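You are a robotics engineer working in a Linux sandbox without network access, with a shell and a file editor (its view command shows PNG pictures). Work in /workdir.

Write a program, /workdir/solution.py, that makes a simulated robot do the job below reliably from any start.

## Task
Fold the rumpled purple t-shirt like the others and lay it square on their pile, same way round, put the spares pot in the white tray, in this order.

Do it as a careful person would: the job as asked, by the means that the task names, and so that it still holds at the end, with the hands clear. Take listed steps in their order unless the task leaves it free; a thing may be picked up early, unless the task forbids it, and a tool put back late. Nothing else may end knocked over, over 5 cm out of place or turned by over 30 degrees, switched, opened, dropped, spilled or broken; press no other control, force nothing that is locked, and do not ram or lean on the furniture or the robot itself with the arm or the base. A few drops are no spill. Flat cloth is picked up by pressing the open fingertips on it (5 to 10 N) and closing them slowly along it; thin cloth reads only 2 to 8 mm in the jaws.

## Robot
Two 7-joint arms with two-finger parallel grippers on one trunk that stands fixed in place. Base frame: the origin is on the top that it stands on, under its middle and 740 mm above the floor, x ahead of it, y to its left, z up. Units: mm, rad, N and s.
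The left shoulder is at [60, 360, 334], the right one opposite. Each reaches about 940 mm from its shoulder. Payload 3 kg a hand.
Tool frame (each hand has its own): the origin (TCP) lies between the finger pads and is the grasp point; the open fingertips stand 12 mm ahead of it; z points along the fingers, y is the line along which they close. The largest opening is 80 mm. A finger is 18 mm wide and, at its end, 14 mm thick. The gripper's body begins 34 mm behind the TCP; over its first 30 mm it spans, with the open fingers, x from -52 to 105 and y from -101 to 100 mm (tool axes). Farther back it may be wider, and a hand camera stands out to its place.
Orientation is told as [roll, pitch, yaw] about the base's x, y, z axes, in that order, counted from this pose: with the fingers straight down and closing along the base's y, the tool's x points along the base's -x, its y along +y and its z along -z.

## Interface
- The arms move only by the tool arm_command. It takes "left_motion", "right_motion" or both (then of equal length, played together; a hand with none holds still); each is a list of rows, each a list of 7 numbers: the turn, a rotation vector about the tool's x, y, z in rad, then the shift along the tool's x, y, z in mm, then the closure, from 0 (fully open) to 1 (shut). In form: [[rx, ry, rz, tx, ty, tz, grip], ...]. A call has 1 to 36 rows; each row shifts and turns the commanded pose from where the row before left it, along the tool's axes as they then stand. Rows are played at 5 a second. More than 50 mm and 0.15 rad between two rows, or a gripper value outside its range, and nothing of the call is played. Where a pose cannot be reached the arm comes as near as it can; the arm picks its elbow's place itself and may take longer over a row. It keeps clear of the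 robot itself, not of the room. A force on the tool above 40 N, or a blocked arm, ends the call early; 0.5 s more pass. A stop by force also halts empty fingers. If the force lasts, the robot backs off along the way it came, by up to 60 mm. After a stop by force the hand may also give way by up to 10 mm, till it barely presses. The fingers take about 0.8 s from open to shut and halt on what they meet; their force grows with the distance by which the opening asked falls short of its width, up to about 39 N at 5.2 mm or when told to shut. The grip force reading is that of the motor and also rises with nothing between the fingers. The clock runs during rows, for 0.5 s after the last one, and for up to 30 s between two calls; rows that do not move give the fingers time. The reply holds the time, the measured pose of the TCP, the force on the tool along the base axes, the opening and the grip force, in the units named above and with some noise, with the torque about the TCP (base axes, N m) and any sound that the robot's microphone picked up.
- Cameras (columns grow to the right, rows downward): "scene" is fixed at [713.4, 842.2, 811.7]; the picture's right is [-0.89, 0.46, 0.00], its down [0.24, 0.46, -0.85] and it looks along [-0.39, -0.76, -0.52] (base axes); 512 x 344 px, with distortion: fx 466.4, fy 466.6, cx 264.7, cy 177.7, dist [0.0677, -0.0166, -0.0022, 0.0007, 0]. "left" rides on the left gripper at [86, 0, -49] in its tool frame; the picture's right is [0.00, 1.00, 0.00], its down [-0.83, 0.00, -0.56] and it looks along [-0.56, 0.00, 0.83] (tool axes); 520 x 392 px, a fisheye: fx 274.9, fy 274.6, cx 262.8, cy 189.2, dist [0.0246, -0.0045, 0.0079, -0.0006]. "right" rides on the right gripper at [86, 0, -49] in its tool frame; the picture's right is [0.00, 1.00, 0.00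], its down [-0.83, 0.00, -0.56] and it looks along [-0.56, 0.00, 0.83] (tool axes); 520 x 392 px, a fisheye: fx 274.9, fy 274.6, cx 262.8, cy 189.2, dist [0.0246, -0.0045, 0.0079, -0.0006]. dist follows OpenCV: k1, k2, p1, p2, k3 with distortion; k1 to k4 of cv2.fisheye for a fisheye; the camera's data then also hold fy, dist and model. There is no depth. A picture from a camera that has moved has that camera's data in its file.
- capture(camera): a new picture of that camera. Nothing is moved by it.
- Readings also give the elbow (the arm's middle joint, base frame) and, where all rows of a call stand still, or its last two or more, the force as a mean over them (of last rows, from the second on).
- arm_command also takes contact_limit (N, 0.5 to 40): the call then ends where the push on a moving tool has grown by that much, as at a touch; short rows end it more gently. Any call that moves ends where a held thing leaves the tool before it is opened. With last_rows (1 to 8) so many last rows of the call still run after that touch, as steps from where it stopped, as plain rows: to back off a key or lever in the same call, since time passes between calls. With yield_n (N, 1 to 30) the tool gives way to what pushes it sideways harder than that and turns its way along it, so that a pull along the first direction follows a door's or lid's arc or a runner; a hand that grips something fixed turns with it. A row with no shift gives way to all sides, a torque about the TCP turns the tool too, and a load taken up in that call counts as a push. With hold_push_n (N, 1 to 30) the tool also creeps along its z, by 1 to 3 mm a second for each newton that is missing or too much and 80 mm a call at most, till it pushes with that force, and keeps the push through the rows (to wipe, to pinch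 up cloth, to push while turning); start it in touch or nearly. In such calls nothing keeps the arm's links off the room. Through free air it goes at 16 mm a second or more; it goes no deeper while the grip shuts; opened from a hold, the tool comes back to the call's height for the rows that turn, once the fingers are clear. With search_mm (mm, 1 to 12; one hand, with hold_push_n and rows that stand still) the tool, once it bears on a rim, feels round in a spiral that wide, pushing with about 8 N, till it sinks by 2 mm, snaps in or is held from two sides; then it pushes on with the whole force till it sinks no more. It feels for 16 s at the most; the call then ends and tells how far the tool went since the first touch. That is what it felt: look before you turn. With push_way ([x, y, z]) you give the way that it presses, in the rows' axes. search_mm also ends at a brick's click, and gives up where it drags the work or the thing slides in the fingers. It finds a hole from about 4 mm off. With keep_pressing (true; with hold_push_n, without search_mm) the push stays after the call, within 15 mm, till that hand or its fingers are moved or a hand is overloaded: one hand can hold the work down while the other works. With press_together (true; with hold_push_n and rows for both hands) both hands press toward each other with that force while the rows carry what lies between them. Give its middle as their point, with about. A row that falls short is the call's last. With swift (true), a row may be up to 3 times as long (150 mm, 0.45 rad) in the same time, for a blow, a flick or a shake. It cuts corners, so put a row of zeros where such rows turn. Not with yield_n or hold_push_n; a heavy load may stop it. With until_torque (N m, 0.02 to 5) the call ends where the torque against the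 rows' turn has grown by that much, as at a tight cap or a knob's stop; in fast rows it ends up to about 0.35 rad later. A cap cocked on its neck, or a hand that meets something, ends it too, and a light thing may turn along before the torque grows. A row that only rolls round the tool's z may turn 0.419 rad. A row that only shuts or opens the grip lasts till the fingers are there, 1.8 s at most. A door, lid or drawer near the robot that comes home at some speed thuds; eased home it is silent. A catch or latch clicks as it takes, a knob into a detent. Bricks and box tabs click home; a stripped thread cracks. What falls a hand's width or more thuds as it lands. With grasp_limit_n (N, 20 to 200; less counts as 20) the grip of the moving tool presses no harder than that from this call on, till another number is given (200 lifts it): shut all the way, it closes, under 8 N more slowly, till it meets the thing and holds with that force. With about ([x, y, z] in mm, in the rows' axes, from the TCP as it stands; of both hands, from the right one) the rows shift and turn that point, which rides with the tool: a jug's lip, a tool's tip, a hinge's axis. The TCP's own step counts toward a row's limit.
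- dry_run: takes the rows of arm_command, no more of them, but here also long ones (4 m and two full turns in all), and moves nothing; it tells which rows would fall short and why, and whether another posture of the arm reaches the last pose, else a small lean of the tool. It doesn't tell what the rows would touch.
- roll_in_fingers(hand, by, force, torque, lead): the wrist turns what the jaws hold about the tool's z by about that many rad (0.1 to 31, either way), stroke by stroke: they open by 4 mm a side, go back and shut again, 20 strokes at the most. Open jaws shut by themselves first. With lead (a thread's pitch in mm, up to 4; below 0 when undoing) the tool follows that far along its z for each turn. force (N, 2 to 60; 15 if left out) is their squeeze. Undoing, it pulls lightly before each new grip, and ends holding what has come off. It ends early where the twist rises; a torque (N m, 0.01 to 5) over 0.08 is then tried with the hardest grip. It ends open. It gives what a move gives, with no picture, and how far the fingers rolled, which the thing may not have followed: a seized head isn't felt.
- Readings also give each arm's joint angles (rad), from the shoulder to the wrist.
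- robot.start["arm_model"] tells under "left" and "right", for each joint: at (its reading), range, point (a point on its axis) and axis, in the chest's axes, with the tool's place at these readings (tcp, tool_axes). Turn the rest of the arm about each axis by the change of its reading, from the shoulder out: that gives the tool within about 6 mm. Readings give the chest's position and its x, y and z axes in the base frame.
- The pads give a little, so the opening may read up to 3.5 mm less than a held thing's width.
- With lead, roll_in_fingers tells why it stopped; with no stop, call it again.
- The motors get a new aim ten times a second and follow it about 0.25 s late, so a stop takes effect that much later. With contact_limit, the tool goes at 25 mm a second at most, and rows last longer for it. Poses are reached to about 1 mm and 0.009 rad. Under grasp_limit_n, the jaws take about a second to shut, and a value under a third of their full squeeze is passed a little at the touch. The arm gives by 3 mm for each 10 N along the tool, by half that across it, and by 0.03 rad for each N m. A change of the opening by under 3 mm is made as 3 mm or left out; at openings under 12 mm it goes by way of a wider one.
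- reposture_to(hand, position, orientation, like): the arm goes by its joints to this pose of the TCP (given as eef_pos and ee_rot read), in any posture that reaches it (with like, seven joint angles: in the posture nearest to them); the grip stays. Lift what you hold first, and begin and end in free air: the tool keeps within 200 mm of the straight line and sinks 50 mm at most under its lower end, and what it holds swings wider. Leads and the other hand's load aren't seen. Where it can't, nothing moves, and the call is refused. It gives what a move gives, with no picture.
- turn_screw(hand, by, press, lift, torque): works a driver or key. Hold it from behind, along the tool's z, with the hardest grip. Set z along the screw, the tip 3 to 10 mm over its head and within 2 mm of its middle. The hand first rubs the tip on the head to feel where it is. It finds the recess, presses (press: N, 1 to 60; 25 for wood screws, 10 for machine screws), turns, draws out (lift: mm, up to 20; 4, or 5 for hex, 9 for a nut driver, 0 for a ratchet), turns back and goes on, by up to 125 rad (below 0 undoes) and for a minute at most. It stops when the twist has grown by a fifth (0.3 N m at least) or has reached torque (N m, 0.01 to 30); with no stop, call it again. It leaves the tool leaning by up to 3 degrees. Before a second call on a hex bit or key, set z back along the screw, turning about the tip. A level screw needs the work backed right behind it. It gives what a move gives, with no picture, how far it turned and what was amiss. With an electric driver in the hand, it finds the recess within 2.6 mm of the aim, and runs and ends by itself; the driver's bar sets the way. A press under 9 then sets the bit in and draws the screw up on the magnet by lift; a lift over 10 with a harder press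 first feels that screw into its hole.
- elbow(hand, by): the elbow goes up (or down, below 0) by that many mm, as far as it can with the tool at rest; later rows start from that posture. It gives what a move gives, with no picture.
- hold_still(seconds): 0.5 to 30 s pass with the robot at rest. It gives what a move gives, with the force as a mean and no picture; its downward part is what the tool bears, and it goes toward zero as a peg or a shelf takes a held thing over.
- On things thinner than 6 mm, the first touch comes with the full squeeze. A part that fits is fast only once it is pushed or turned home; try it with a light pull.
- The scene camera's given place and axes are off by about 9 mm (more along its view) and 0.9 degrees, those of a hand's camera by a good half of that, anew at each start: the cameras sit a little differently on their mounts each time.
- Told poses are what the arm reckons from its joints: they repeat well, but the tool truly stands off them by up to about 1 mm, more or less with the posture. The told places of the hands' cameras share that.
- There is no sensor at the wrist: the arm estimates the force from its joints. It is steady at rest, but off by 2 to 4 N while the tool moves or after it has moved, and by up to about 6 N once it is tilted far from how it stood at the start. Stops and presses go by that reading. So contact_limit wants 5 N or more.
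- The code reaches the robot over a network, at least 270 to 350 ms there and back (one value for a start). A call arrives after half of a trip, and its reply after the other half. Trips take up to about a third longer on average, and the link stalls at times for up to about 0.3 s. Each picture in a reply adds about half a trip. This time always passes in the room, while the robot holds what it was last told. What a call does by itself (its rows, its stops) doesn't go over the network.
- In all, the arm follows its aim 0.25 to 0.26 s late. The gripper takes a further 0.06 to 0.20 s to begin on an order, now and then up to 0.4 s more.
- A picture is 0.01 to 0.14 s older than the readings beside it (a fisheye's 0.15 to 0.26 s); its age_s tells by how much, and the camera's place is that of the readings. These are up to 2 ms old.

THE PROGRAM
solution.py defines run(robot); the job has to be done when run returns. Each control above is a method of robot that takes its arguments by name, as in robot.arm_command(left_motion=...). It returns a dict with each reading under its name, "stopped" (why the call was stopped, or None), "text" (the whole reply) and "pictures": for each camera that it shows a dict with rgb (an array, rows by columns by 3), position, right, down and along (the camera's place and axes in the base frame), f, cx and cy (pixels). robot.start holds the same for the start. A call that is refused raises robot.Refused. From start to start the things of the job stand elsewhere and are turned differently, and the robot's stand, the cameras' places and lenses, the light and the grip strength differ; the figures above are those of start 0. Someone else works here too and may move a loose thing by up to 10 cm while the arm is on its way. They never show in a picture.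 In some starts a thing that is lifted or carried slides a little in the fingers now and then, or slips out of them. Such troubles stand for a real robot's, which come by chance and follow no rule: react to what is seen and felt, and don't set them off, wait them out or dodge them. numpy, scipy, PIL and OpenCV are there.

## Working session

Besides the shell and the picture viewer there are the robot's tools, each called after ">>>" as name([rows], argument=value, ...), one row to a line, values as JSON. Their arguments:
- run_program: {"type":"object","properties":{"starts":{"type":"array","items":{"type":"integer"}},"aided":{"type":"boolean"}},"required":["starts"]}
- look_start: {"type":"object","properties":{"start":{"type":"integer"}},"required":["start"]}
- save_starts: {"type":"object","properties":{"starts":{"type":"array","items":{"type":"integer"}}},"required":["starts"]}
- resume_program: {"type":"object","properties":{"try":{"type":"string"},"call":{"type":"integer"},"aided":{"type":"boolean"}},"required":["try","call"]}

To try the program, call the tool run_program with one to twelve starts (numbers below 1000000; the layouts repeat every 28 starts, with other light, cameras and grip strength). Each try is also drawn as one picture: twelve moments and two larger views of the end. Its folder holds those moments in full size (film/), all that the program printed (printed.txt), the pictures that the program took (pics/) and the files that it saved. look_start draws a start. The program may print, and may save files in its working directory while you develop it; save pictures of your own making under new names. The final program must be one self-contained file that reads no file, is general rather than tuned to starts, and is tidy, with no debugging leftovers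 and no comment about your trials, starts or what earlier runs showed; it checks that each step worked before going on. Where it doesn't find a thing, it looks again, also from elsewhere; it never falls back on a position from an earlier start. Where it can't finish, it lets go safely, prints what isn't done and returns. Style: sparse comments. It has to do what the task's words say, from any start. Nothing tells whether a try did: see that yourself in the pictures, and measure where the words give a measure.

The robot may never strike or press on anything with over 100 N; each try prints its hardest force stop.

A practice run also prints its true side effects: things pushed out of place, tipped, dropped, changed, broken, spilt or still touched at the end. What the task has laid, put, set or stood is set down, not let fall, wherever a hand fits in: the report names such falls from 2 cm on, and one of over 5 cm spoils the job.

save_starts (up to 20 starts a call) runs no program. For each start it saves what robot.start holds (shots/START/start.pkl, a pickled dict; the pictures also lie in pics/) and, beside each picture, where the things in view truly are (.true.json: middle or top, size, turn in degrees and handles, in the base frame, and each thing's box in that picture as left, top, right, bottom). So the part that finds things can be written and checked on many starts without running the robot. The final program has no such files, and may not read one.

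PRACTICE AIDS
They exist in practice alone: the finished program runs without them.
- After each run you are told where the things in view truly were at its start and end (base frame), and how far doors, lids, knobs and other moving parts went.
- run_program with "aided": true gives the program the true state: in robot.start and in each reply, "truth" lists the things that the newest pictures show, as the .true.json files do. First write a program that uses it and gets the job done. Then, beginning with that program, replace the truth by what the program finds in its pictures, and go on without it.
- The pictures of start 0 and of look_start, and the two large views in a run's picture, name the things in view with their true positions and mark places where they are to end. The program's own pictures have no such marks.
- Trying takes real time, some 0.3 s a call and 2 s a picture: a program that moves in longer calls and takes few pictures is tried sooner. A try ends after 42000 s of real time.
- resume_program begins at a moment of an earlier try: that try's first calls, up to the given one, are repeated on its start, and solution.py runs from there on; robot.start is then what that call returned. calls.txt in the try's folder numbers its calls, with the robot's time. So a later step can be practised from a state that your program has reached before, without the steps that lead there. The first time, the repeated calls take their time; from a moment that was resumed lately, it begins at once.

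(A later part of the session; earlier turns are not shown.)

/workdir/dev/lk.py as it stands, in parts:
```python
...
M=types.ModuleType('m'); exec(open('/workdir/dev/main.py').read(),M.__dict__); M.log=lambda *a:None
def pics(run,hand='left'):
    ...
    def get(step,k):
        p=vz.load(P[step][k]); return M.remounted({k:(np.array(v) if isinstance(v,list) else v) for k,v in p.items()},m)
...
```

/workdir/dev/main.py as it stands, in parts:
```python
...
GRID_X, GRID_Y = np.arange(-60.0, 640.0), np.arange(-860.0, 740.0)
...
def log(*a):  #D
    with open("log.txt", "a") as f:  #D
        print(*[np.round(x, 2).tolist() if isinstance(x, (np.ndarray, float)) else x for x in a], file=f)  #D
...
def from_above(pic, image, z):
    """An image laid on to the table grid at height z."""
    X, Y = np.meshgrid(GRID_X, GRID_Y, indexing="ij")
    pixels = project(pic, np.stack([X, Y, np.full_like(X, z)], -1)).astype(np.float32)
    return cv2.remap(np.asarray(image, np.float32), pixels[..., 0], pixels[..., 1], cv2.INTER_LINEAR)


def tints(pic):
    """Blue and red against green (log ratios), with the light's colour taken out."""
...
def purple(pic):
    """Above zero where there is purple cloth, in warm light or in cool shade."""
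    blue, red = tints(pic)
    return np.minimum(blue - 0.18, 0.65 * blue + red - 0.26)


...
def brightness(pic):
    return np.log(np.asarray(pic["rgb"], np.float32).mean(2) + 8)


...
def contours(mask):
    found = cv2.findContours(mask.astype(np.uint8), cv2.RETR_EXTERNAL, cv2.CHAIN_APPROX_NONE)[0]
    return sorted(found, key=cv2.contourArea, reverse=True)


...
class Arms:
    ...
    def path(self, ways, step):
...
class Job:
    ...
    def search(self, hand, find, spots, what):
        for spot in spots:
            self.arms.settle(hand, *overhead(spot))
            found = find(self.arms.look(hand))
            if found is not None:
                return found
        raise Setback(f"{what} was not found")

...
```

View /tmp/m.png

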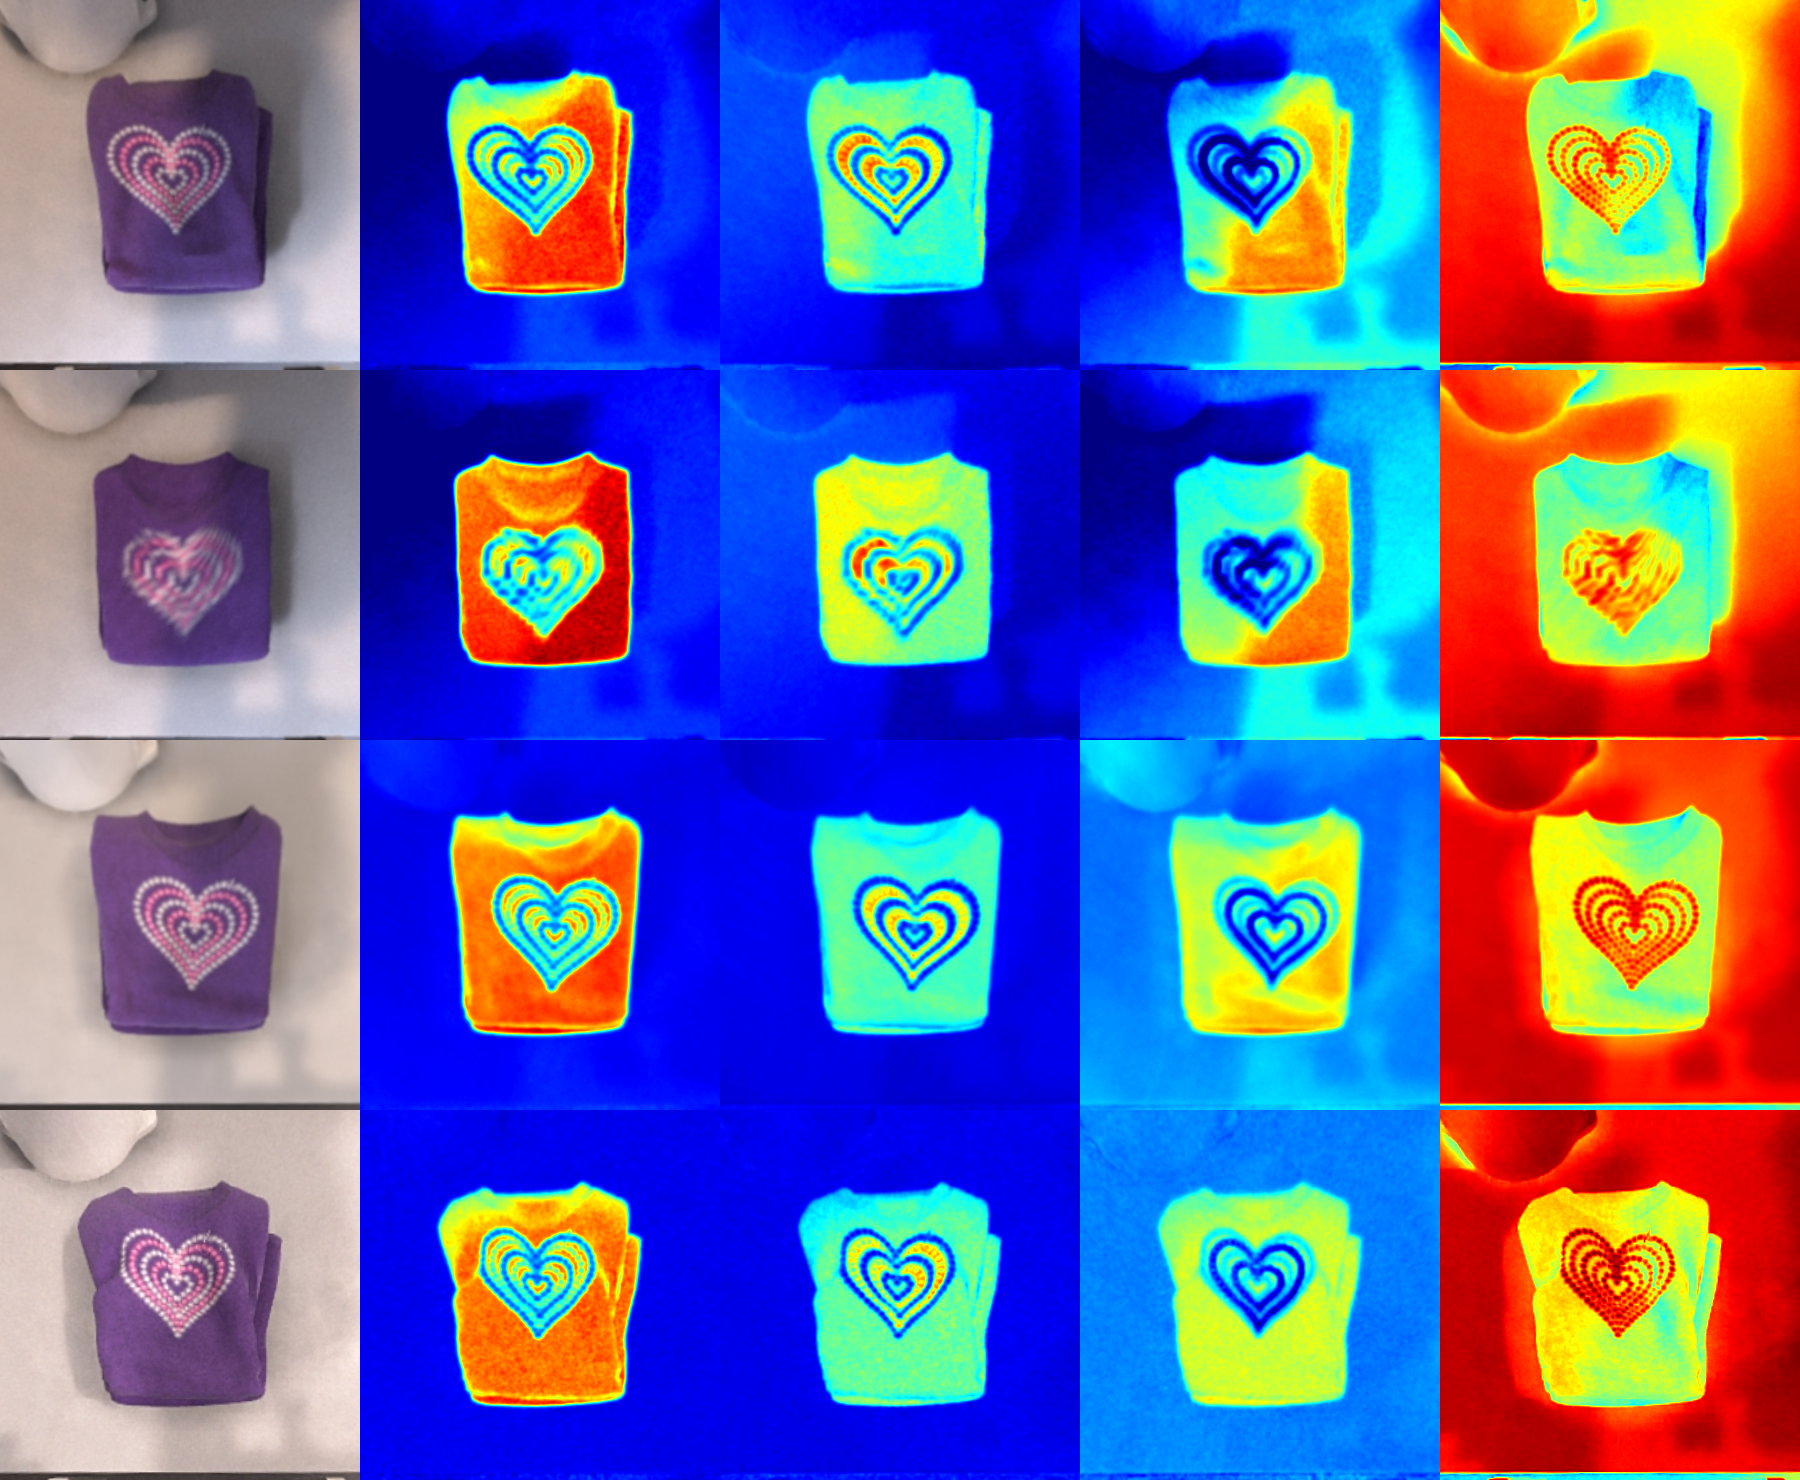

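```bash
cd /workdir/dev; cat > fp.py <<'EOF'
"""fp.py : find_print variants on all pictures over the pile."""
import glob,sys,os,re,numpy as np,cv2
from lk import *
def new(pic,z,T=0.3,dbg=False):
    level=M.from_above(pic,M.brightness(pic),z)
    cloth=M.from_above(pic,M.purple(pic),z)>0
    for contour in M.contours(cloth)[:3]:
        inside=cv2.erode(cv2.drawContours(np.zeros(level.shape,np.uint8),[contour],0,1,-1),np.ones((11,11)))>0
        if inside.sum()<15000: break
        if T<0:
            base=cv2.morphologyEx(level,cv2.MORPH_OPEN,np.ones((61,61)))
            pale=inside&(level>base-T)
        else: pale=inside&((level>np.median(level[inside])+T)|~cloth)
        pale=cv2.morphologyEx(pale.astype(np.uint8),cv2.MORPH_CLOSE,np.ones((11,11)))
        for c in M.contours(pale)[:1]:
            if dbg: print(cv2.contourArea(c),cv2.boundingRect(c))
            if 5000<cv2.contourArea(c)<11000 and max(cv2.boundingRect(c)[2:])<140:
                return np.argwhere(cv2.drawContours(0*pale,[c],0,1,-1))+[M.GRID_X[0],M.GRID_Y[0]]
def one(d):
    run=os.path.basename(d); get=pics(run); t=open(d+'/log.txt').read(); py=185 if float(re.search(r"side (\S+)",t)[1])<200 else 485
    out=[]
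    for step,k,z in [(None,i,41) for i in range(5)]+[('lay_on_pile',0,41),('check_pile',0,59)]:
        try: p=get(step,k)
        except Exception: continue
        row=[]
        for f in (M.find_print,new,lambda p,z:new(p,z,0.22),lambda p,z:new(p,z,-0.35)):
            h=f(p,z)
            if h is None: row.append('%-28s'%'None')
            else:
                c=h-h.mean(0); row.append('%5.1f %5.1f a%5d sk%5.2f %5.2f'%(h[:,0].mean()-276,h[:,1].mean()-py,len(h),np.mean(c[:,0]**3)/c[:,0].std()**3,np.mean(c[:,1]**3)/c[:,1].std()**3))
        out.append('%s %-5s%d '%(run[-2:],str(step)[:5],k)+' | '.join(row))
    return out
if __name__=='__main__':
    from multiprocessing import Pool
    for o in Pool(2).imap(one,sorted(glob.glob('/workdir/runs/057_start*'))+[f'/workdir/runs/056_start{n}' for n in (63,68,71,73)]): print('\n'.join(o))
EOF
time python3 fp.py
```

```text
62 None 0  17.0  -5.3 a 8153 sk 0.33  0.02 |  19.1  -0.7 a 7453 sk 0.28 -0.05 |  17.0  -3.3 a 8443 sk 0.35  0.01 |  20.5  -9.7 a 6591 sk 0.16  0.33
62 None 1  16.4  -3.7 a 8320 sk 0.34  0.00 |  15.2  -3.6 a 8104 sk 0.32 -0.02 |  14.9  -3.5 a 8538 sk 0.31 -0.01 |  20.4  -5.4 a 6422 sk 0.17  0.17
62 None 2  17.3  -3.6 a 8294 sk 0.34 -0.02 |  19.4 -11.5 a 6717 sk 0.14  0.16 |  16.6  -5.3 a 8343 sk 0.34 -0.02 |  19.7  -8.2 a 7072 sk 0.25  0.23
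62 None 3  16.6  -3.6 a 8205 sk 0.33 -0.02 |  17.8 -11.3 a 6809 sk 0.13  0.12 |  15.7  -5.3 a 8305 sk 0.29 -0.01 |  17.4  -6.3 a 7598 sk 0.26  0.09
62 None 4  16.8  -3.5 a 8231 sk 0.33 -0.02 |  19.0 -11.9 a 6590 sk 0.12  0.19 |  16.1  -5.3 a 8248 sk 0.31 -0.01 |  18.4  -6.3 a 7501 sk 0.28  0.10
62 lay_o0  16.5  -3.4 a 8248 sk 0.33 -0.02 |  18.4 -11.7 a 6662 sk 0.12  0.19 |  15.7  -5.2 a 8274 sk 0.31 -0.00 |  18.4  -8.0 a 7037 sk 0.24  0.23
62 check0  -7.3  -0.7 a 8795 sk 0.31 -0.03 |  -7.4  -1.2 a 8546 sk 0.31 -0.02 |  -7.6  -1.6 a 8664 sk 0.30 -0.01 |  -7.5  -0.5 a 8619 sk 0.33 -0.02
67 None 0  16.6  -4.5 a 8107 sk 0.33  0.00 |  19.5   2.5 a 7018 sk 0.23 -0.11 |  17.6  -0.7 a 8029 sk 0.29 -0.03 |  18.8  -7.0 a 7138 sk 0.23  0.20
67 None 1  17.3  -3.3 a 8177 sk 0.33 -0.00 |  15.9  -2.9 a 7978 sk 0.32 -0.02 |  15.7  -2.9 a 8366 sk 0.31 -0.02 |  20.6  -3.2 a 6801 sk 0.24  0.02
67 None 2  17.3  -1.9 a 8176 sk 0.34 -0.03 |  18.2  -5.9 a 7422 sk 0.25  0.06 |  16.4  -3.4 a 8348 sk 0.34 -0.02 |  18.9  -4.1 a 7636 sk 0.33  0.05
67 None 3  16.6  -2.0 a 8143 sk 0.33 -0.02 |  17.5  -7.6 a 7267 sk 0.17  0.01 |  15.8  -3.7 a 8296 sk 0.30 -0.01 |  17.6  -6.5 a 7162 sk 0.25  0.22
67 None 4  16.7  -1.9 a 8105 sk 0.33 -0.02 |  18.2  -8.4 a 6877 sk 0.15  0.19 |  15.7  -3.5 a 8298 sk 0.31 -0.01 |  18.1  -4.8 a 7503 sk 0.27  0.11
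67 lay_o0  16.6  -1.7 a 8157 sk 0.33 -0.02 |  18.3  -9.5 a 6672 sk 0.12  0.17 |  15.8  -3.4 a 8233 sk 0.30 -0.00 |  18.5  -6.7 a 7015 sk 0.23  0.24
67 check0  -0.3  10.2 a 8967 sk 0.31  0.03 |  -0.4   9.7 a 8699 sk 0.31  0.03 |  -0.6   9.5 a 8800 sk 0.30  0.03 |  -0.4  10.0 a 8774 sk 0.31  0.03
70 None 0  17.6  -1.3 a 8499 sk 0.33 -0.02 |  17.6  -1.4 a 8515 sk 0.34 -0.02 |  17.3  -1.3 a 8965 sk 0.33 -0.02 |  20.9  -2.4 a 7417 sk 0.21  0.05
70 None 1  17.2  -0.6 a 8493 sk 0.34  0.00 | None                         |  23.9   8.6 a 6059 sk 0.10  0.05 |  25.9  -2.9 a 6093 sk 0.15  0.23
70 None 2  17.7  -0.9 a 8580 sk 0.34 -0.03 |  17.5  -0.7 a 8529 sk 0.34 -0.03 |  17.2  -0.7 a 8959 sk 0.33 -0.03 |  18.2  -1.1 a 8414 sk 0.37 -0.02
70 None 3  16.6  -0.8 a 8557 sk 0.33 -0.02 |  16.5  -0.8 a 8563 sk 0.34 -0.02 |  16.3  -0.8 a 9000 sk 0.33 -0.02 |  18.8  -3.8 a 7740 sk 0.24  0.12
70 None 4  16.6  -0.6 a 8536 sk 0.33 -0.02 |  16.5  -0.7 a 8585 sk 0.34 -0.02 |  16.2  -0.7 a 8999 sk 0.33 -0.02 |  18.7  -4.8 a 7462 sk 0.22  0.20
70 lay_o0  16.5  -0.9 a 8508 sk 0.33 -0.02 |  16.3  -1.0 a 8559 sk 0.34 -0.02 |  16.0  -0.9 a 8995 sk 0.33 -0.02 |  18.0  -3.2 a 7981 sk 0.28  0.07
70 check0   2.5   2.1 a 9050 sk 0.32 -0.02 |   2.5   2.0 a 8752 sk 0.32 -0.01 |   2.4   1.9 a 8915 sk 0.32 -0.02 |   2.5   2.0 a 8828 sk 0.32 -0.01
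72 None 0  17.0  -5.1 a 8104 sk 0.33  0.02 |  19.7   1.3 a 7076 sk 0.25 -0.06 |  18.1  -1.7 a 8020 sk 0.30 -0.03 |  21.6  -6.9 a 6496 sk 0.11  0.23
72 None 1  16.9  -3.2 a 8231 sk 0.33  0.00 |  16.0  -2.8 a 8010 sk 0.32 -0.02 |  15.9  -2.7 a 8417 sk 0.32 -0.01 |  19.8  -3.1 a 6985 sk 0.23  0.03
72 None 2  18.1  -2.4 a 8255 sk 0.34 -0.04 |  19.0  -5.9 a 7573 sk 0.26  0.04 |  17.5  -3.7 a 8426 sk 0.34 -0.02 |  20.0  -4.9 a 7530 sk 0.29  0.08
72 None 3  17.1  -2.5 a 8162 sk 0.33 -0.02 |  18.6  -8.4 a 7137 sk 0.16  0.03 |  16.6  -4.2 a 8236 sk 0.30 -0.01 |  18.7  -5.5 a 7458 sk 0.27  0.11
72 None 4  17.7  -1.8 a 8171 sk 0.33 -0.02 |  19.2  -6.7 a 7237 sk 0.20  0.08 |  17.1  -3.7 a 8242 sk 0.31 -0.01 |  19.6  -4.9 a 7356 sk 0.28  0.12
72 lay_o0  17.7  -1.7 a 8141 sk 0.33 -0.02 |  19.3  -7.8 a 7141 sk 0.17  0.04 |  17.1  -3.6 a 8232 sk 0.30 -0.01 |  19.2  -4.6 a 7464 sk 0.28  0.10
72 check0  -4.9   0.1 a 8521 sk 0.35  0.01 |  -5.1  -0.4 a 8283 sk 0.34  0.01 |  -5.2  -0.7 a 8402 sk 0.34  0.02 |  -5.2   0.1 a 8354 sk 0.34  0.01
74 None 0  19.8  -4.5 a 5899 sk 0.16  0.06 |  33.2  14.7 a 8400 sk 0.42 -0.03 | None                         | None                        
74 None 1  17.0  -4.5 a 8228 sk 0.35 -0.00 |  16.0  -3.0 a 7936 sk 0.33 -0.03 |  15.7  -2.8 a 8378 sk 0.32 -0.02 |  20.1  -5.3 a 6422 sk 0.23 -0.03
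74 None 2  17.5  -4.0 a 8451 sk 0.34 -0.03 |  21.0 -10.8 a 6399 sk 0.14  0.23 |  19.8  -7.0 a 7605 sk 0.25  0.09 |  21.3 -10.1 a 6575 sk 0.16  0.22
74 None 3 None                         |  18.2  -8.1 a 7282 sk 0.18  0.01 |  17.3  -5.7 a 8044 sk 0.25  0.03 |  19.2 -10.5 a 6575 sk 0.15  0.19
74 None 4 None                         |  19.4 -10.7 a 6659 sk 0.12  0.19 |  18.1  -7.0 a 7752 sk 0.23  0.08 |  19.6  -9.6 a 6929 sk 0.15  0.13
74 lay_o0 None                         |  19.7 -11.2 a 6544 sk 0.11  0.24 |  18.2  -6.9 a 7733 sk 0.24  0.08 |  19.9 -10.2 a 6789 sk 0.13  0.18
74 check0 None                         | -17.2 -15.7 a 8611 sk 0.32 -0.06 | -17.3 -16.0 a 8720 sk 0.33 -0.06 | -17.3 -15.5 a 8610 sk 0.32 -0.04
76 None 0  16.9  -4.0 a 8220 sk 0.33  0.02 |  21.1   4.0 a 6675 sk 0.18  0.05 |  18.1   0.0 a 8071 sk 0.28 -0.03 |  23.4  -6.3 a 5820 sk 0.06  0.31
76 None 1  16.3  -2.6 a 8419 sk 0.33 -0.00 |  15.2  -2.1 a 8180 sk 0.32 -0.02 |  15.0  -2.0 a 8663 sk 0.31 -0.02 |  22.3  -5.5 a 5880 sk 0.13  0.25
76 None 2  17.4  -3.2 a 8436 sk 0.34 -0.03 |  18.8  -8.7 a 7262 sk 0.18  0.12 |  16.5  -4.7 a 8552 sk 0.33 -0.02 |  20.3  -8.6 a 6954 sk 0.22  0.28
76 None 3  16.9  -3.4 a 8350 sk 0.32 -0.02 |  18.0  -9.2 a 7389 sk 0.16  0.00 |  16.2  -5.1 a 8508 sk 0.29 -0.00 |  18.1  -8.8 a 7091 sk 0.20  0.25
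76 None 4  16.7  -3.2 a 8359 sk 0.32 -0.02 |  18.9 -11.2 a 6837 sk 0.13  0.18 |  16.3  -5.1 a 8471 sk 0.31  0.00 |  19.3  -8.8 a 6991 sk 0.22  0.28
76 lay_o0  16.9  -3.6 a 8347 sk 0.32 -0.02 |  18.7 -10.9 a 6966 sk 0.14  0.14 |  16.3  -5.1 a 8485 sk 0.31  0.00 |  19.1  -9.6 a 6953 sk 0.20  0.27
76 check0  -3.2  10.6 a 9266 sk 0.33  0.02 |  -3.5  10.2 a 8979 sk 0.32  0.02 |  -3.7   9.9 a 9090 sk 0.32  0.02 |  -3.4  10.6 a 9016 sk 0.32  0.02
78 None 0  17.7  -2.6 a 8248 sk 0.33 -0.02 |  17.6  -2.1 a 8181 sk 0.34 -0.02 |  17.4  -2.1 a 8591 sk 0.33 -0.02 |  20.4  -3.3 a 7295 sk 0.22  0.01
78 None 1  18.1  -3.7 a 8146 sk 0.34  0.00 |  19.5  -0.8 a 7391 sk 0.27 -0.03 |  18.1  -3.1 a 8220 sk 0.34  0.01 |  19.8  -6.0 a 7500 sk 0.28  0.09
78 None 2  18.2  -2.8 a 8274 sk 0.34 -0.03 |  18.2  -2.5 a 8089 sk 0.35 -0.03 |  18.0  -2.5 a 8520 sk 0.34 -0.03 |  21.0  -3.1 a 7284 sk 0.24 -0.01
78 None 3  17.3  -2.5 a 8208 sk 0.33 -0.02 |  17.2  -2.1 a 8141 sk 0.34 -0.02 |  17.1  -2.1 a 8542 sk 0.33 -0.02 |  18.8  -4.5 a 7687 sk 0.31  0.03
78 None 4  17.6  -2.5 a 8167 sk 0.34 -0.02 |  17.5  -2.2 a 8149 sk 0.34 -0.02 |  17.2  -2.0 a 8544 sk 0.33 -0.02 |  17.9  -2.7 a 8040 sk 0.36 -0.02
78 lay_o0  17.7  -2.4 a 8196 sk 0.32 -0.02 |  17.6  -1.9 a 8135 sk 0.34 -0.02 |  17.3  -2.0 a 8555 sk 0.33 -0.02 |  18.0  -2.5 a 8041 sk 0.36 -0.02
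78 check0   4.2  12.7 a 8805 sk 0.32  0.03 |   4.3  12.7 a 8531 sk 0.32  0.03 |   4.1  12.7 a 8702 sk 0.32  0.03 |   4.2  12.5 a 8648 sk 0.32  0.03
79 None 0  17.3  -3.0 a 8230 sk 0.33  0.01 |  19.4   3.7 a 7072 sk 0.23  0.08 |  18.7   2.9 a 7637 sk 0.23  0.05 |  22.9  -1.0 a 6186 sk 0.12 -0.04
79 None 1  18.3  -2.2 a 8374 sk 0.34  0.00 |  18.3   0.3 a 7851 sk 0.26 -0.03 |  17.3  -1.3 a 8581 sk 0.32  0.00 |  22.1  -1.7 a 6900 sk 0.25  0.00
79 None 2  18.4  -0.8 a 8410 sk 0.34 -0.03 |  18.0  -0.6 a 8310 sk 0.33 -0.02 |  17.7  -0.5 a 8715 sk 0.33 -0.02 |  21.7  -0.8 a 7238 sk 0.26 -0.02
79 None 3  16.7  -1.3 a 8406 sk 0.32 -0.01 |  16.4  -1.3 a 8345 sk 0.31 -0.01 |  16.2  -1.2 a 8753 sk 0.30 -0.01 |  19.9  -1.0 a 7112 sk 0.22 -0.00
79 None 4  16.8  -1.4 a 8413 sk 0.32 -0.02 |  16.3  -1.2 a 8331 sk 0.32 -0.01 |  16.2  -1.2 a 8744 sk 0.31 -0.01 |  19.5  -1.4 a 7304 sk 0.24  0.01
79 lay_o0  16.8  -1.0 a 8356 sk 0.33 -0.02 |  16.4  -0.9 a 8360 sk 0.31 -0.01 |  16.2  -1.0 a 8764 sk 0.31 -0.01 |  20.1  -0.8 a 7162 sk 0.25 -0.01
79 check0 -14.2   8.6 a 9026 sk 0.34  0.00 | -14.2   8.6 a 8788 sk 0.33  0.00 | -14.2   8.7 a 8961 sk 0.33  0.00 | -14.2   8.4 a 8736 sk 0.34  0.00
80 None 0  16.5  -4.3 a 7979 sk 0.32 -0.02 |  16.6  -4.3 a 7965 sk 0.34 -0.02 |  16.2  -4.2 a 8408 sk 0.33 -0.02 |  21.0  -5.6 a 6537 sk 0.13  0.11
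80 None 1  17.8  -5.3 a 7862 sk 0.33 -0.01 | None                         | None                         |  27.5  -7.8 a 5335 sk 0.16  0.22
80 None 2  16.9  -4.2 a 7967 sk 0.34 -0.03 |  16.9  -4.1 a 7920 sk 0.35 -0.03 |  16.6  -4.1 a 8347 sk 0.34 -0.03 |  18.6  -6.5 a 7385 sk 0.28  0.05
80 None 3  16.7  -4.4 a 7895 sk 0.33 -0.02 |  16.8  -4.3 a 7904 sk 0.34 -0.01 |  16.6  -4.2 a 8311 sk 0.33 -0.01 |  19.3  -4.7 a 7134 sk 0.24  0.01
80 None 4  16.7  -4.6 a 7916 sk 0.33 -0.02 |  16.6  -4.5 a 7937 sk 0.34 -0.01 |  16.5  -4.4 a 8313 sk 0.33 -0.02 |  19.2  -5.5 a 7099 sk 0.21  0.02
80 lay_o0  16.6  -4.9 a 7949 sk 0.32 -0.02 |  16.8  -4.6 a 7885 sk 0.33 -0.02 |  16.5  -4.6 a 8304 sk 0.33 -0.01 |  19.2  -5.4 a 7145 sk 0.22  0.02
80 check0  -9.8   4.5 a 8539 sk 0.33 -0.07 |  -9.8   4.7 a 8262 sk 0.33 -0.06 |  -9.9   4.8 a 8469 sk 0.33 -0.06 |  -9.7   4.5 a 8310 sk 0.34 -0.06
81 None 0  17.0  -4.7 a 8030 sk 0.32  0.02 |  20.3   4.3 a 6837 sk 0.21  0.03 |  19.1   1.8 a 8099 sk 0.23 -0.05 |  23.5  -7.7 a 5689 sk 0.05  0.34
81 None 1  17.3  -3.1 a 8228 sk 0.33 -0.00 |  16.2  -2.4 a 8013 sk 0.32 -0.01 |  16.1  -2.2 a 8418 sk 0.31 -0.01 |  21.0  -3.1 a 6624 sk 0.26  0.02
81 None 2  18.3  -1.5 a 8203 sk 0.33 -0.04 |  20.2  -9.9 a 6472 sk 0.13  0.22 |  17.5  -3.4 a 8149 sk 0.32 -0.01 |  20.0  -4.2 a 7448 sk 0.29  0.07
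81 None 3  17.0  -2.1 a 8205 sk 0.32 -0.01 |  18.2  -7.2 a 7181 sk 0.17  0.02 |  17.4  -5.4 a 7861 sk 0.22  0.02 |  18.6 -13.3 a 6074 sk 0.20 -0.13
81 None 4  17.1  -2.3 a 8219 sk 0.31 -0.02 |  19.4 -10.3 a 6528 sk 0.10  0.21 |  18.1  -6.5 a 7647 sk 0.20  0.06 |  19.6  -7.9 a 6724 sk 0.20  0.29
81 lay_o0  16.9  -1.8 a 8207 sk 0.31 -0.03 |  19.4 -10.5 a 6450 sk 0.09  0.22 |  17.9  -6.5 a 7639 sk 0.19  0.06 |  19.2  -6.8 a 6923 sk 0.22  0.23
81 check0  -6.3  16.7 a 8898 sk 0.34 -0.02 |  -6.3  16.4 a 8581 sk 0.34 -0.02 |  -6.5  16.1 a 8658 sk 0.34 -0.02 |  -6.4  16.6 a 8696 sk 0.34 -0.02
82 None 0  17.0  -9.9 a 7880 sk 0.33  0.01 |  19.4  -3.1 a 6883 sk 0.24  0.08 |  17.9  -6.4 a 7874 sk 0.29 -0.02 |  22.9 -12.0 a 5709 sk 0.07  0.30
82 None 1  17.4  -7.0 a 7931 sk 0.33  0.00 |  16.5  -6.7 a 7739 sk 0.32 -0.01 |  16.2  -6.4 a 8150 sk 0.31 -0.01 |  21.8  -8.9 a 6017 sk 0.16  0.16
82 None 2  17.6  -4.7 a 7955 sk 0.34 -0.03 |  18.8  -9.3 a 7099 sk 0.22  0.04 |  16.9  -6.2 a 8092 sk 0.33 -0.02 |  20.7 -10.5 a 6470 sk 0.21  0.30
82 None 3  17.0  -5.3 a 7936 sk 0.33 -0.02 |  18.3 -12.0 a 6709 sk 0.15  0.09 |  16.4  -6.8 a 8054 sk 0.29 -0.00 |  18.3 -10.1 a 6807 sk 0.23  0.23
82 None 4  17.1  -5.0 a 7935 sk 0.33 -0.02 |  18.9 -10.3 a 6880 sk 0.17  0.12 |  16.5  -6.4 a 8049 sk 0.32 -0.00 |  20.0 -10.6 a 6531 sk 0.22  0.31
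82 lay_o0  17.1  -4.7 a 7921 sk 0.32 -0.02 |  19.3 -12.5 a 6409 sk 0.12  0.20 |  17.6  -8.0 a 7641 sk 0.24  0.06 |  19.2  -9.6 a 6695 sk 0.23  0.27
82 check0  -3.0   5.2 a 8435 sk 0.27  0.08 |  -3.2   4.9 a 8129 sk 0.26  0.08 |  -3.4   4.7 a 8264 sk 0.25  0.08 |  -3.1   5.1 a 8182 sk 0.26  0.08
83 None 0  15.7  -4.8 a 8234 sk 0.33  0.02 |  17.4  -0.5 a 7621 sk 0.28 -0.05 |  15.8  -3.2 a 8492 sk 0.35  0.01 |  15.9  -4.6 a 8102 sk 0.35  0.02
83 None 1  15.8  -2.7 a 8415 sk 0.34  0.00 |  14.5  -2.2 a 8298 sk 0.32 -0.02 |  14.4  -2.1 a 8670 sk 0.32 -0.02 |  15.6  -2.6 a 8089 sk 0.38 -0.02
83 None 2  17.0  -2.6 a 8370 sk 0.34 -0.03 |  18.7  -8.4 a 7028 sk 0.19  0.14 |  16.4  -4.1 a 8364 sk 0.33 -0.03 |  17.1  -2.5 a 8263 sk 0.37 -0.03
83 None 3  16.4  -3.5 a 8230 sk 0.33 -0.02 |  15.9  -5.0 a 8081 sk 0.30 -0.02 |  15.7  -5.0 a 8454 sk 0.30 -0.02 |  15.6  -3.6 a 8208 sk 0.34  0.01
83 None 4  16.0  -3.3 a 8272 sk 0.33 -0.02 |  17.5  -9.1 a 7219 sk 0.18  0.06 |  15.2  -5.0 a 8355 sk 0.30 -0.01 |  15.5  -3.4 a 8171 sk 0.36 -0.01
83 lay_o0  16.1  -3.8 a 8286 sk 0.33 -0.03 |  17.4  -8.4 a 7422 sk 0.20  0.05 |  15.4  -5.4 a 8364 sk 0.31 -0.01 |  15.8  -4.1 a 8183 sk 0.36 -0.01
83 check0 -21.9  -8.6 a 8226 sk 0.31 -0.01 | -22.0  -8.8 a 7994 sk 0.29 -0.00 | -22.1  -9.0 a 8129 sk 0.28  0.01 | None                        
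63 None 0  15.9  -2.6 a 8197 sk 0.33 -0.02 |  16.6  -0.7 a 7849 sk 0.28 -0.06 |  15.6  -2.2 a 8535 sk 0.33 -0.02 |  16.9  -0.8 a 7718 sk 0.29 -0.08
63 None 1  17.3  -3.9 a 8211 sk 0.34  0.01 |  22.1   1.5 a 6312 sk 0.13  0.17 |  17.6  -2.7 a 8039 sk 0.34  0.02 |  20.0  -6.9 a 7226 sk 0.24  0.15
63 None 2  17.3  -2.1 a 8186 sk 0.34 -0.03 |  17.1  -1.6 a 8076 sk 0.34 -0.03 |  17.0  -1.6 a 8452 sk 0.34 -0.03 |  17.4  -2.2 a 8042 sk 0.36 -0.03
63 None 3  15.4  -2.4 a 8183 sk 0.33 -0.02 |  15.5  -2.1 a 8134 sk 0.34 -0.02 |  15.3  -2.0 a 8513 sk 0.32 -0.02 |  15.7  -2.5 a 8050 sk 0.36 -0.03
63 None 4  15.3  -2.4 a 8168 sk 0.33 -0.02 |  15.4  -2.1 a 8124 sk 0.33 -0.02 |  15.2  -2.0 a 8513 sk 0.33 -0.02 |  15.7  -2.4 a 8044 sk 0.36 -0.02
63 lay_o0  15.4  -2.6 a 8185 sk 0.32 -0.02 |  15.4  -2.3 a 8115 sk 0.33 -0.02 |  15.2  -2.1 a 8499 sk 0.32 -0.01 |  15.7  -2.6 a 8055 sk 0.36 -0.02
63 check0 -14.6   5.9 a 8550 sk 0.33 -0.00 | -14.7   6.0 a 8303 sk 0.33 -0.01 | -14.7   6.2 a 8452 sk 0.33 -0.01 | -14.7   5.7 a 8389 sk 0.33 -0.01
68 None 0  16.5  -1.7 a 8121 sk 0.32  0.02 | None                         | None                         | None                        
68 None 1  16.1  -1.0 a 8538 sk 0.33 -0.01 |  14.6   5.1 a 8023 sk 0.23 -0.13 | None                         |  20.1  -2.0 a 5538 sk 0.35  0.04
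68 None 2  16.7  -1.6 a 8607 sk 0.33 -0.03 |  11.4 -13.8 a 5501 sk 0.06  0.37 |  11.9 -13.1 a 6212 sk 0.13  0.27 |  16.5 -15.1 a 5567 sk 0.35 -0.05
68 None 3  15.7  -3.1 a 9109 sk 0.30 -0.02 |  16.6  -9.1 a 7442 sk 0.23 -0.14 |  16.0  -7.9 a 7976 sk 0.23 -0.04 |  16.2 -13.2 a 5437 sk 0.27 -0.09
68 None 4  15.4  -3.3 a 8780 sk 0.31 -0.02 |  13.2 -15.0 a 5730 sk 0.00  0.43 |  16.8 -13.6 a 6828 sk 0.04  0.24 |  15.3 -17.7 a 5374 sk 0.37 -0.07
68 lay_o0  15.7  -3.1 a 8755 sk 0.30 -0.01 |  13.7 -15.3 a 5612 sk 0.09  0.43 |  17.3 -14.0 a 6699 sk 0.04  0.25 |  16.3 -16.7 a 5397 sk 0.34 -0.04
68 check0 -12.7  -0.6 a 9461 sk 0.29  0.04 | -12.6  -0.6 a 9087 sk 0.28  0.05 | -12.9  -1.1 a 9210 sk 0.27  0.05 | -12.8   0.0 a 8882 sk 0.29  0.05
71 None 0  17.2  -4.3 a 8133 sk 0.32  0.01 |  20.5   4.0 a 6668 sk 0.19 -0.17 |  18.7   0.4 a 7861 sk 0.29 -0.07 |  22.4  -6.1 a 6225 sk 0.10  0.26
71 None 1  16.3  -2.8 a 8404 sk 0.34 -0.01 |  14.5  -2.0 a 8085 sk 0.32 -0.03 |  14.3  -2.0 a 8539 sk 0.31 -0.03 |  19.7  -2.1 a 6741 sk 0.28  0.01
71 None 2  17.5  -2.3 a 8357 sk 0.34 -0.03 |  19.9 -12.7 a 6301 sk 0.09  0.24 |  17.8  -7.5 a 7734 sk 0.23  0.05 |  19.4  -5.7 a 7523 sk 0.27  0.10
71 None 3  16.7  -2.9 a 8282 sk 0.33 -0.02 |  17.7 -15.3 a 6188 sk 0.16 -0.13 |  17.3  -9.1 a 7562 sk 0.16  0.00 |  17.6 -14.8 a 6167 sk 0.19 -0.11
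71 None 4  16.7  -2.8 a 8307 sk 0.34 -0.02 |  19.0 -13.2 a 6227 sk 0.06  0.25 |  17.9 -11.6 a 6952 sk 0.12  0.15 |  18.1  -7.6 a 7074 sk 0.25  0.23
71 lay_o0  16.5  -2.4 a 8272 sk 0.33 -0.02 |  19.0 -12.9 a 6319 sk 0.09  0.22 |  17.9  -9.7 a 7357 sk 0.15  0.04 |  18.5  -8.4 a 6955 sk 0.23  0.29
71 check0 -13.7   3.1 a 9274 sk 0.32  0.02 | -13.8   2.7 a 9031 sk 0.32  0.02 | -14.0   2.3 a 9116 sk 0.31  0.03 | -13.9   3.0 a 9048 sk 0.33  0.02
73 None 0  16.7  -3.0 a 8082 sk 0.33  0.01 |  20.3   5.4 a 6802 sk 0.19 -0.01 |  18.3   1.3 a 8003 sk 0.29 -0.06 |  22.7  -4.6 a 6016 sk 0.09  0.26
73 None 1  17.3  -2.0 a 8402 sk 0.34  0.00 |  15.5  -1.7 a 8196 sk 0.32 -0.02 |  15.3  -1.6 a 8651 sk 0.31 -0.01 |  22.0  -4.3 a 6181 sk 0.16  0.23
73 None 2  17.2  -0.9 a 8354 sk 0.33 -0.03 |  19.7 -11.4 a 6370 sk 0.10  0.21 |  17.8  -5.8 a 7873 sk 0.24  0.03 |  20.5  -7.2 a 6694 sk 0.21  0.33
73 None 3  15.8  -2.2 a 8338 sk 0.32 -0.02 |  17.1 -10.8 a 6804 sk 0.12  0.10 |  16.1  -7.0 a 7949 sk 0.20 -0.01 |  17.0 -15.1 a 5986 sk 0.20 -0.13
73 None 4  15.7  -2.0 a 8304 sk 0.33 -0.02 |  17.9 -12.1 a 6491 sk 0.09  0.18 |  16.6  -7.8 a 7742 sk 0.19  0.02 |  18.3  -9.5 a 6629 sk 0.19  0.35
73 lay_o0  15.7  -2.1 a 8282 sk 0.33 -0.02 |  18.1 -12.1 a 6487 sk 0.09  0.19 |  16.7  -7.7 a 7771 sk 0.19  0.03 |  18.2  -8.8 a 6733 sk 0.20  0.31
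73 check0 -16.2   6.7 a 9296 sk 0.32  0.03 | -16.4   6.1 a 9029 sk 0.31  0.03 | -16.5   5.8 a 9127 sk 0.30  0.04 | -16.2   6.7 a 9019 sk 0.32  0.02
real	0m27.028s
user	0m43.493s
sys	0m9.527s
```

```bash
cd /workdir/dev; python3 - <<'EOF'
s=open('fp.py').read()
a=s.index('def new'); b=s.index('def one')
s=s[:a]+'''def new(pic,z,T=0.2,K=41,dbg=False):
    blue=M.from_above(pic,M.tints(pic)[0],z)
    if T==0: pale=(M.from_above(pic,M.purple(pic),z)<0.1)
    else: pale=cv2.morphologyEx(blue,cv2.MORPH_BLACKHAT,np.ones((K,K)))>T
    pale=cv2.morphologyEx(pale.astype(np.uint8),cv2.MORPH_CLOSE,np.ones((11,11)))
    for c in cv2.findContours(pale,cv2.RETR_LIST,cv2.CHAIN_APPROX_NONE)[0]:
        if 5000<-cv2.contourArea(c,True)<11000 and max(cv2.boundingRect(c)[2:])<140:
            return np.argwhere(cv2.drawContours(0*pale,[c],0,1,-1))+[M.GRID_X[0],M.GRID_Y[0]]
'''+s[b:]
s=s.replace("(M.find_print,new,lambda p,z:new(p,z,0.22),lambda p,z:new(p,z,-0.35))","(M.find_print,lambda p,z:new(p,z,0),lambda p,z:new(p,z,0.2,41),lambda p,z:new(p,z,0.15,61))")
open('fp.py','w').write(s)
EOF
python3 fp.py > /tmp/fp.txt; grep -E "^(74|68|80|83|62)" /tmp/fp.txt; grep -c None\ \ \  /tmp/fp.txt; grep "None    " /tmp/fp.txt
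```

```text
62 None 0  17.0  -5.3 a 8153 sk 0.33  0.02 |  22.0  -5.8 a 6151 sk-0.01  0.16 |  21.0 -13.8 a 6628 sk 0.11  0.40 |  16.4  -4.7 a 9344 sk 0.34  0.02
62 None 1  16.4  -3.7 a 8320 sk 0.34  0.00 |  18.1  -0.1 a 7553 sk 0.23 -0.10 |  19.1 -10.1 a 7255 sk 0.20  0.27 |  16.2  -3.5 a 9310 sk 0.35  0.00
62 None 2  17.3  -3.6 a 8294 sk 0.34 -0.02 |  21.2  -2.7 a 6870 sk 0.10 -0.06 |  18.9  -7.5 a 8139 sk 0.27  0.07 |  17.0  -3.5 a 9462 sk 0.35 -0.02
62 None 3  16.6  -3.6 a 8205 sk 0.33 -0.02 |  20.0  -2.7 a 6842 sk 0.09 -0.05 |  17.6  -7.0 a 8184 sk 0.26  0.07 |  16.0  -3.4 a 9424 sk 0.33 -0.02
62 None 4  16.8  -3.5 a 8231 sk 0.33 -0.02 |  20.4  -2.8 a 6862 sk 0.09 -0.05 |  18.1  -7.2 a 8118 sk 0.26  0.07 |  16.4  -3.3 a 9382 sk 0.33 -0.02
62 lay_o0  16.5  -3.4 a 8248 sk 0.33 -0.02 |  19.8  -2.6 a 6897 sk 0.10 -0.05 |  17.7  -6.8 a 8245 sk 0.27  0.06 |  16.1  -3.3 a 9452 sk 0.33 -0.02
62 check0  -7.3  -0.7 a 8795 sk 0.31 -0.03 |  -7.3  -0.7 a 8801 sk 0.31 -0.03 |  -7.3  -0.7 a 9062 sk 0.32 -0.02 |  -7.4  -0.7 a 9318 sk 0.31 -0.03
74 None 0  19.8  -4.5 a 5899 sk 0.16  0.06 | None                         |  19.7 -13.4 a 6888 sk 0.13  0.35 |  15.2  -5.7 a 9512 sk 0.27  0.02
74 None 1  17.0  -4.5 a 8228 sk 0.35 -0.00 |  21.3  -4.0 a 6679 sk 0.08  0.03 |  18.3  -8.5 a 7863 sk 0.28  0.10 | None                        
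74 None 2  17.5  -4.0 a 8451 sk 0.34 -0.03 |  22.2  -3.2 a 6779 sk 0.09 -0.02 |  19.2  -6.5 a 8125 sk 0.30  0.05 |  17.6  -3.5 a 9299 sk 0.36 -0.03
74 None 3 None                         |  18.0  -6.7 a 7507 sk 0.20  0.07 |  16.0  -3.7 a 8667 sk 0.35 -0.00 |  15.8  -3.1 a 9248 sk 0.33 -0.00
74 None 4 None                         |  18.4  -7.2 a 7365 sk 0.20  0.09 |  16.4  -3.6 a 8654 sk 0.36 -0.01 |  16.1  -3.1 a 9269 sk 0.35 -0.00
74 lay_o0 None                         |  18.7  -7.3 a 7419 sk 0.20  0.09 |  18.1  -7.1 a 8055 sk 0.27  0.08 |  63.1 -109.1 a 5272 sk 0.07 -0.05
74 check0 None                         | -17.4 -15.7 a 8931 sk 0.33 -0.06 | -17.2 -15.2 a 9064 sk 0.35 -0.06 | -17.3 -15.3 a 9317 sk 0.34 -0.06
80 None 0  16.5  -4.3 a 7979 sk 0.32 -0.02 |  21.6  -4.9 a 6001 sk-0.02  0.08 |  19.2 -10.9 a 7112 sk 0.17  0.25 |  15.7  -4.1 a 9332 sk 0.34 -0.02
80 None 1  17.8  -5.3 a 7862 sk 0.33 -0.01 |  22.6  -5.0 a 6270 sk 0.06  0.01 |  21.7 -12.4 a 6788 sk 0.16  0.32 |  17.6  -5.0 a 9067 sk 0.36  0.00
80 None 2  16.9  -4.2 a 7967 sk 0.34 -0.03 |  21.2  -3.3 a 6451 sk 0.07 -0.06 |  19.3 -10.1 a 7248 sk 0.19  0.20 |  16.2  -4.2 a 9255 sk 0.34 -0.03
80 None 3  16.7  -4.4 a 7895 sk 0.33 -0.02 |  20.2  -3.4 a 6506 sk 0.08 -0.06 |  17.8  -7.9 a 7944 sk 0.26  0.07 |  16.2  -4.2 a 9206 sk 0.33 -0.02
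80 None 4  16.7  -4.6 a 7916 sk 0.33 -0.02 |  20.2  -3.5 a 6557 sk 0.09 -0.06 |  18.0  -8.6 a 7815 sk 0.25  0.08 |  16.0  -4.4 a 9194 sk 0.33 -0.02
80 lay_o0  16.6  -4.9 a 7949 sk 0.32 -0.02 |  20.1  -3.7 a 6592 sk 0.09 -0.05 |  17.8  -8.4 a 7902 sk 0.26  0.07 |  15.4  -4.7 a 9324 sk 0.28  0.00
80 check0  -9.8   4.5 a 8539 sk 0.33 -0.07 |  -9.8   4.5 a 8510 sk 0.33 -0.06 |  -9.9   4.4 a 8759 sk 0.34 -0.06 |  -9.9   4.4 a 9038 sk 0.34 -0.06
83 None 0  15.7  -4.8 a 8234 sk 0.33  0.02 |  19.7  -3.7 a 6781 sk 0.09  0.02 |  18.9 -12.1 a 7040 sk 0.13  0.35 |  15.4  -4.3 a 9372 sk 0.33  0.02
83 None 1  15.8  -2.7 a 8415 sk 0.34  0.00 |  17.5   1.0 a 7640 sk 0.22 -0.10 |  17.6  -6.6 a 8123 sk 0.27  0.12 |  13.9  -2.6 a 9693 sk 0.22  0.01
83 None 2  17.0  -2.6 a 8370 sk 0.34 -0.03 |  18.8   1.5 a 7533 sk 0.22 -0.15 |  17.2  -3.1 a 8794 sk 0.36 -0.01 |  16.7  -2.5 a 9485 sk 0.35 -0.03
83 None 3  16.4  -3.5 a 8230 sk 0.33 -0.02 |  20.3  -2.3 a 6728 sk 0.08 -0.06 |  16.3  -4.2 a 8901 sk 0.35 -0.00 |  13.8  -3.2 a 9952 sk 0.20 -0.02
83 None 4  16.0  -3.3 a 8272 sk 0.33 -0.02 |  19.3  -2.5 a 6920 sk 0.10 -0.06 |  15.8  -4.2 a 8838 sk 0.34 -0.01 |  15.0  -3.2 a 9602 sk 0.29 -0.01
83 lay_o0  16.1  -3.8 a 8286 sk 0.33 -0.03 |  19.5  -3.3 a 6924 sk 0.09 -0.06 |  16.1  -4.6 a 8846 sk 0.34 -0.01 |  15.2  -3.7 a 9583 sk 0.30 -0.01
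83 check0 -21.9  -8.6 a 8226 sk 0.31 -0.01 | -21.8  -8.6 a 8180 sk 0.30 -0.01 | -21.9  -8.3 a 8458 sk 0.31 -0.02 | -21.8  -7.9 a 8811 sk 0.31  0.01
68 None 0  16.5  -1.7 a 8121 sk 0.32  0.02 | None                         | None                         |  16.1  -0.7 a 9547 sk 0.33  0.02
68 None 1  16.1  -1.0 a 8538 sk 0.33 -0.01 |  18.6   3.0 a 7636 sk 0.22 -0.11 |  20.6  -5.3 a 6129 sk 0.17  0.21 |  16.1  -0.4 a 9525 sk 0.36 -0.02
68 None 2  16.7  -1.6 a 8607 sk 0.33 -0.03 |  18.8   2.5 a 7730 sk 0.22 -0.15 |  18.2  -5.8 a 8302 sk 0.28  0.06 |  16.4  -2.0 a 9679 sk 0.36 -0.02
68 None 3  15.7  -3.1 a 9109 sk 0.30 -0.02 |  16.2  -2.3 a 8582 sk 0.32 -0.02 |  17.5  -6.6 a 8210 sk 0.26  0.08 |  15.6  -2.4 a 9650 sk 0.33 -0.02
68 None 4  15.4  -3.3 a 8780 sk 0.31 -0.02 |  17.6  -6.0 a 7792 sk 0.20  0.08 |  17.9  -7.8 a 7784 sk 0.21  0.21 |  15.5  -2.4 a 9655 sk 0.35 -0.00
68 lay_o0  15.7  -3.1 a 8755 sk 0.30 -0.01 |  20.1  -2.4 a 7057 sk 0.07 -0.02 |  17.9  -6.0 a 8282 sk 0.26  0.09 |  15.8  -2.1 a 9658 sk 0.35 -0.00
68 check0 -12.7  -0.6 a 9461 sk 0.29  0.04 | -12.4   0.2 a 9294 sk 0.29  0.04 | -12.4   0.2 a 9463 sk 0.30  0.04 | -12.4   0.2 a 9766 sk 0.30  0.05
10
67 None 0  16.6  -4.5 a 8107 sk 0.33  0.00 | None                         |  20.0 -13.3 a 6790 sk 0.11  0.35 |  15.3  -3.9 a 9552 sk 0.28 -0.01
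67 None 1  17.3  -3.3 a 8177 sk 0.33 -0.00 |  19.0   0.2 a 7430 sk 0.22 -0.10 |  19.2  -7.9 a 7777 sk 0.26  0.12 | None                        
74 None 0  19.8  -4.5 a 5899 sk 0.16  0.06 | None                         |  19.7 -13.4 a 6888 sk 0.13  0.35 |  15.2  -5.7 a 9512 sk 0.27  0.02
74 None 1  17.0  -4.5 a 8228 sk 0.35 -0.00 |  21.3  -4.0 a 6679 sk 0.08  0.03 |  18.3  -8.5 a 7863 sk 0.28  0.10 | None                        
74 None 3 None                         |  18.0  -6.7 a 7507 sk 0.20  0.07 |  16.0  -3.7 a 8667 sk 0.35 -0.00 |  15.8  -3.1 a 9248 sk 0.33 -0.00
74 None 4 None                         |  18.4  -7.2 a 7365 sk 0.20  0.09 |  16.4  -3.6 a 8654 sk 0.36 -0.01 |  16.1  -3.1 a 9269 sk 0.35 -0.00
74 lay_o0 None                         |  18.7  -7.3 a 7419 sk 0.20  0.09 |  18.1  -7.1 a 8055 sk 0.27  0.08 |  63.1 -109.1 a 5272 sk 0.07 -0.05
74 check0 None                         | -17.4 -15.7 a 8931 sk 0.33 -0.06 | -17.2 -15.2 a 9064 sk 0.35 -0.06 | -17.3 -15.3 a 9317 sk 0.34 -0.06
81 None 1  17.3  -3.1 a 8228 sk 0.33 -0.00 |  19.3   0.2 a 7480 sk 0.23 -0.10 |  19.6  -7.8 a 7695 sk 0.25  0.13 | None                        
68 None 0  16.5  -1.7 a 8121 sk 0.32  0.02 | None                         | None                         |  16.1  -0.7 a 9547 sk 0.33  0.02
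```

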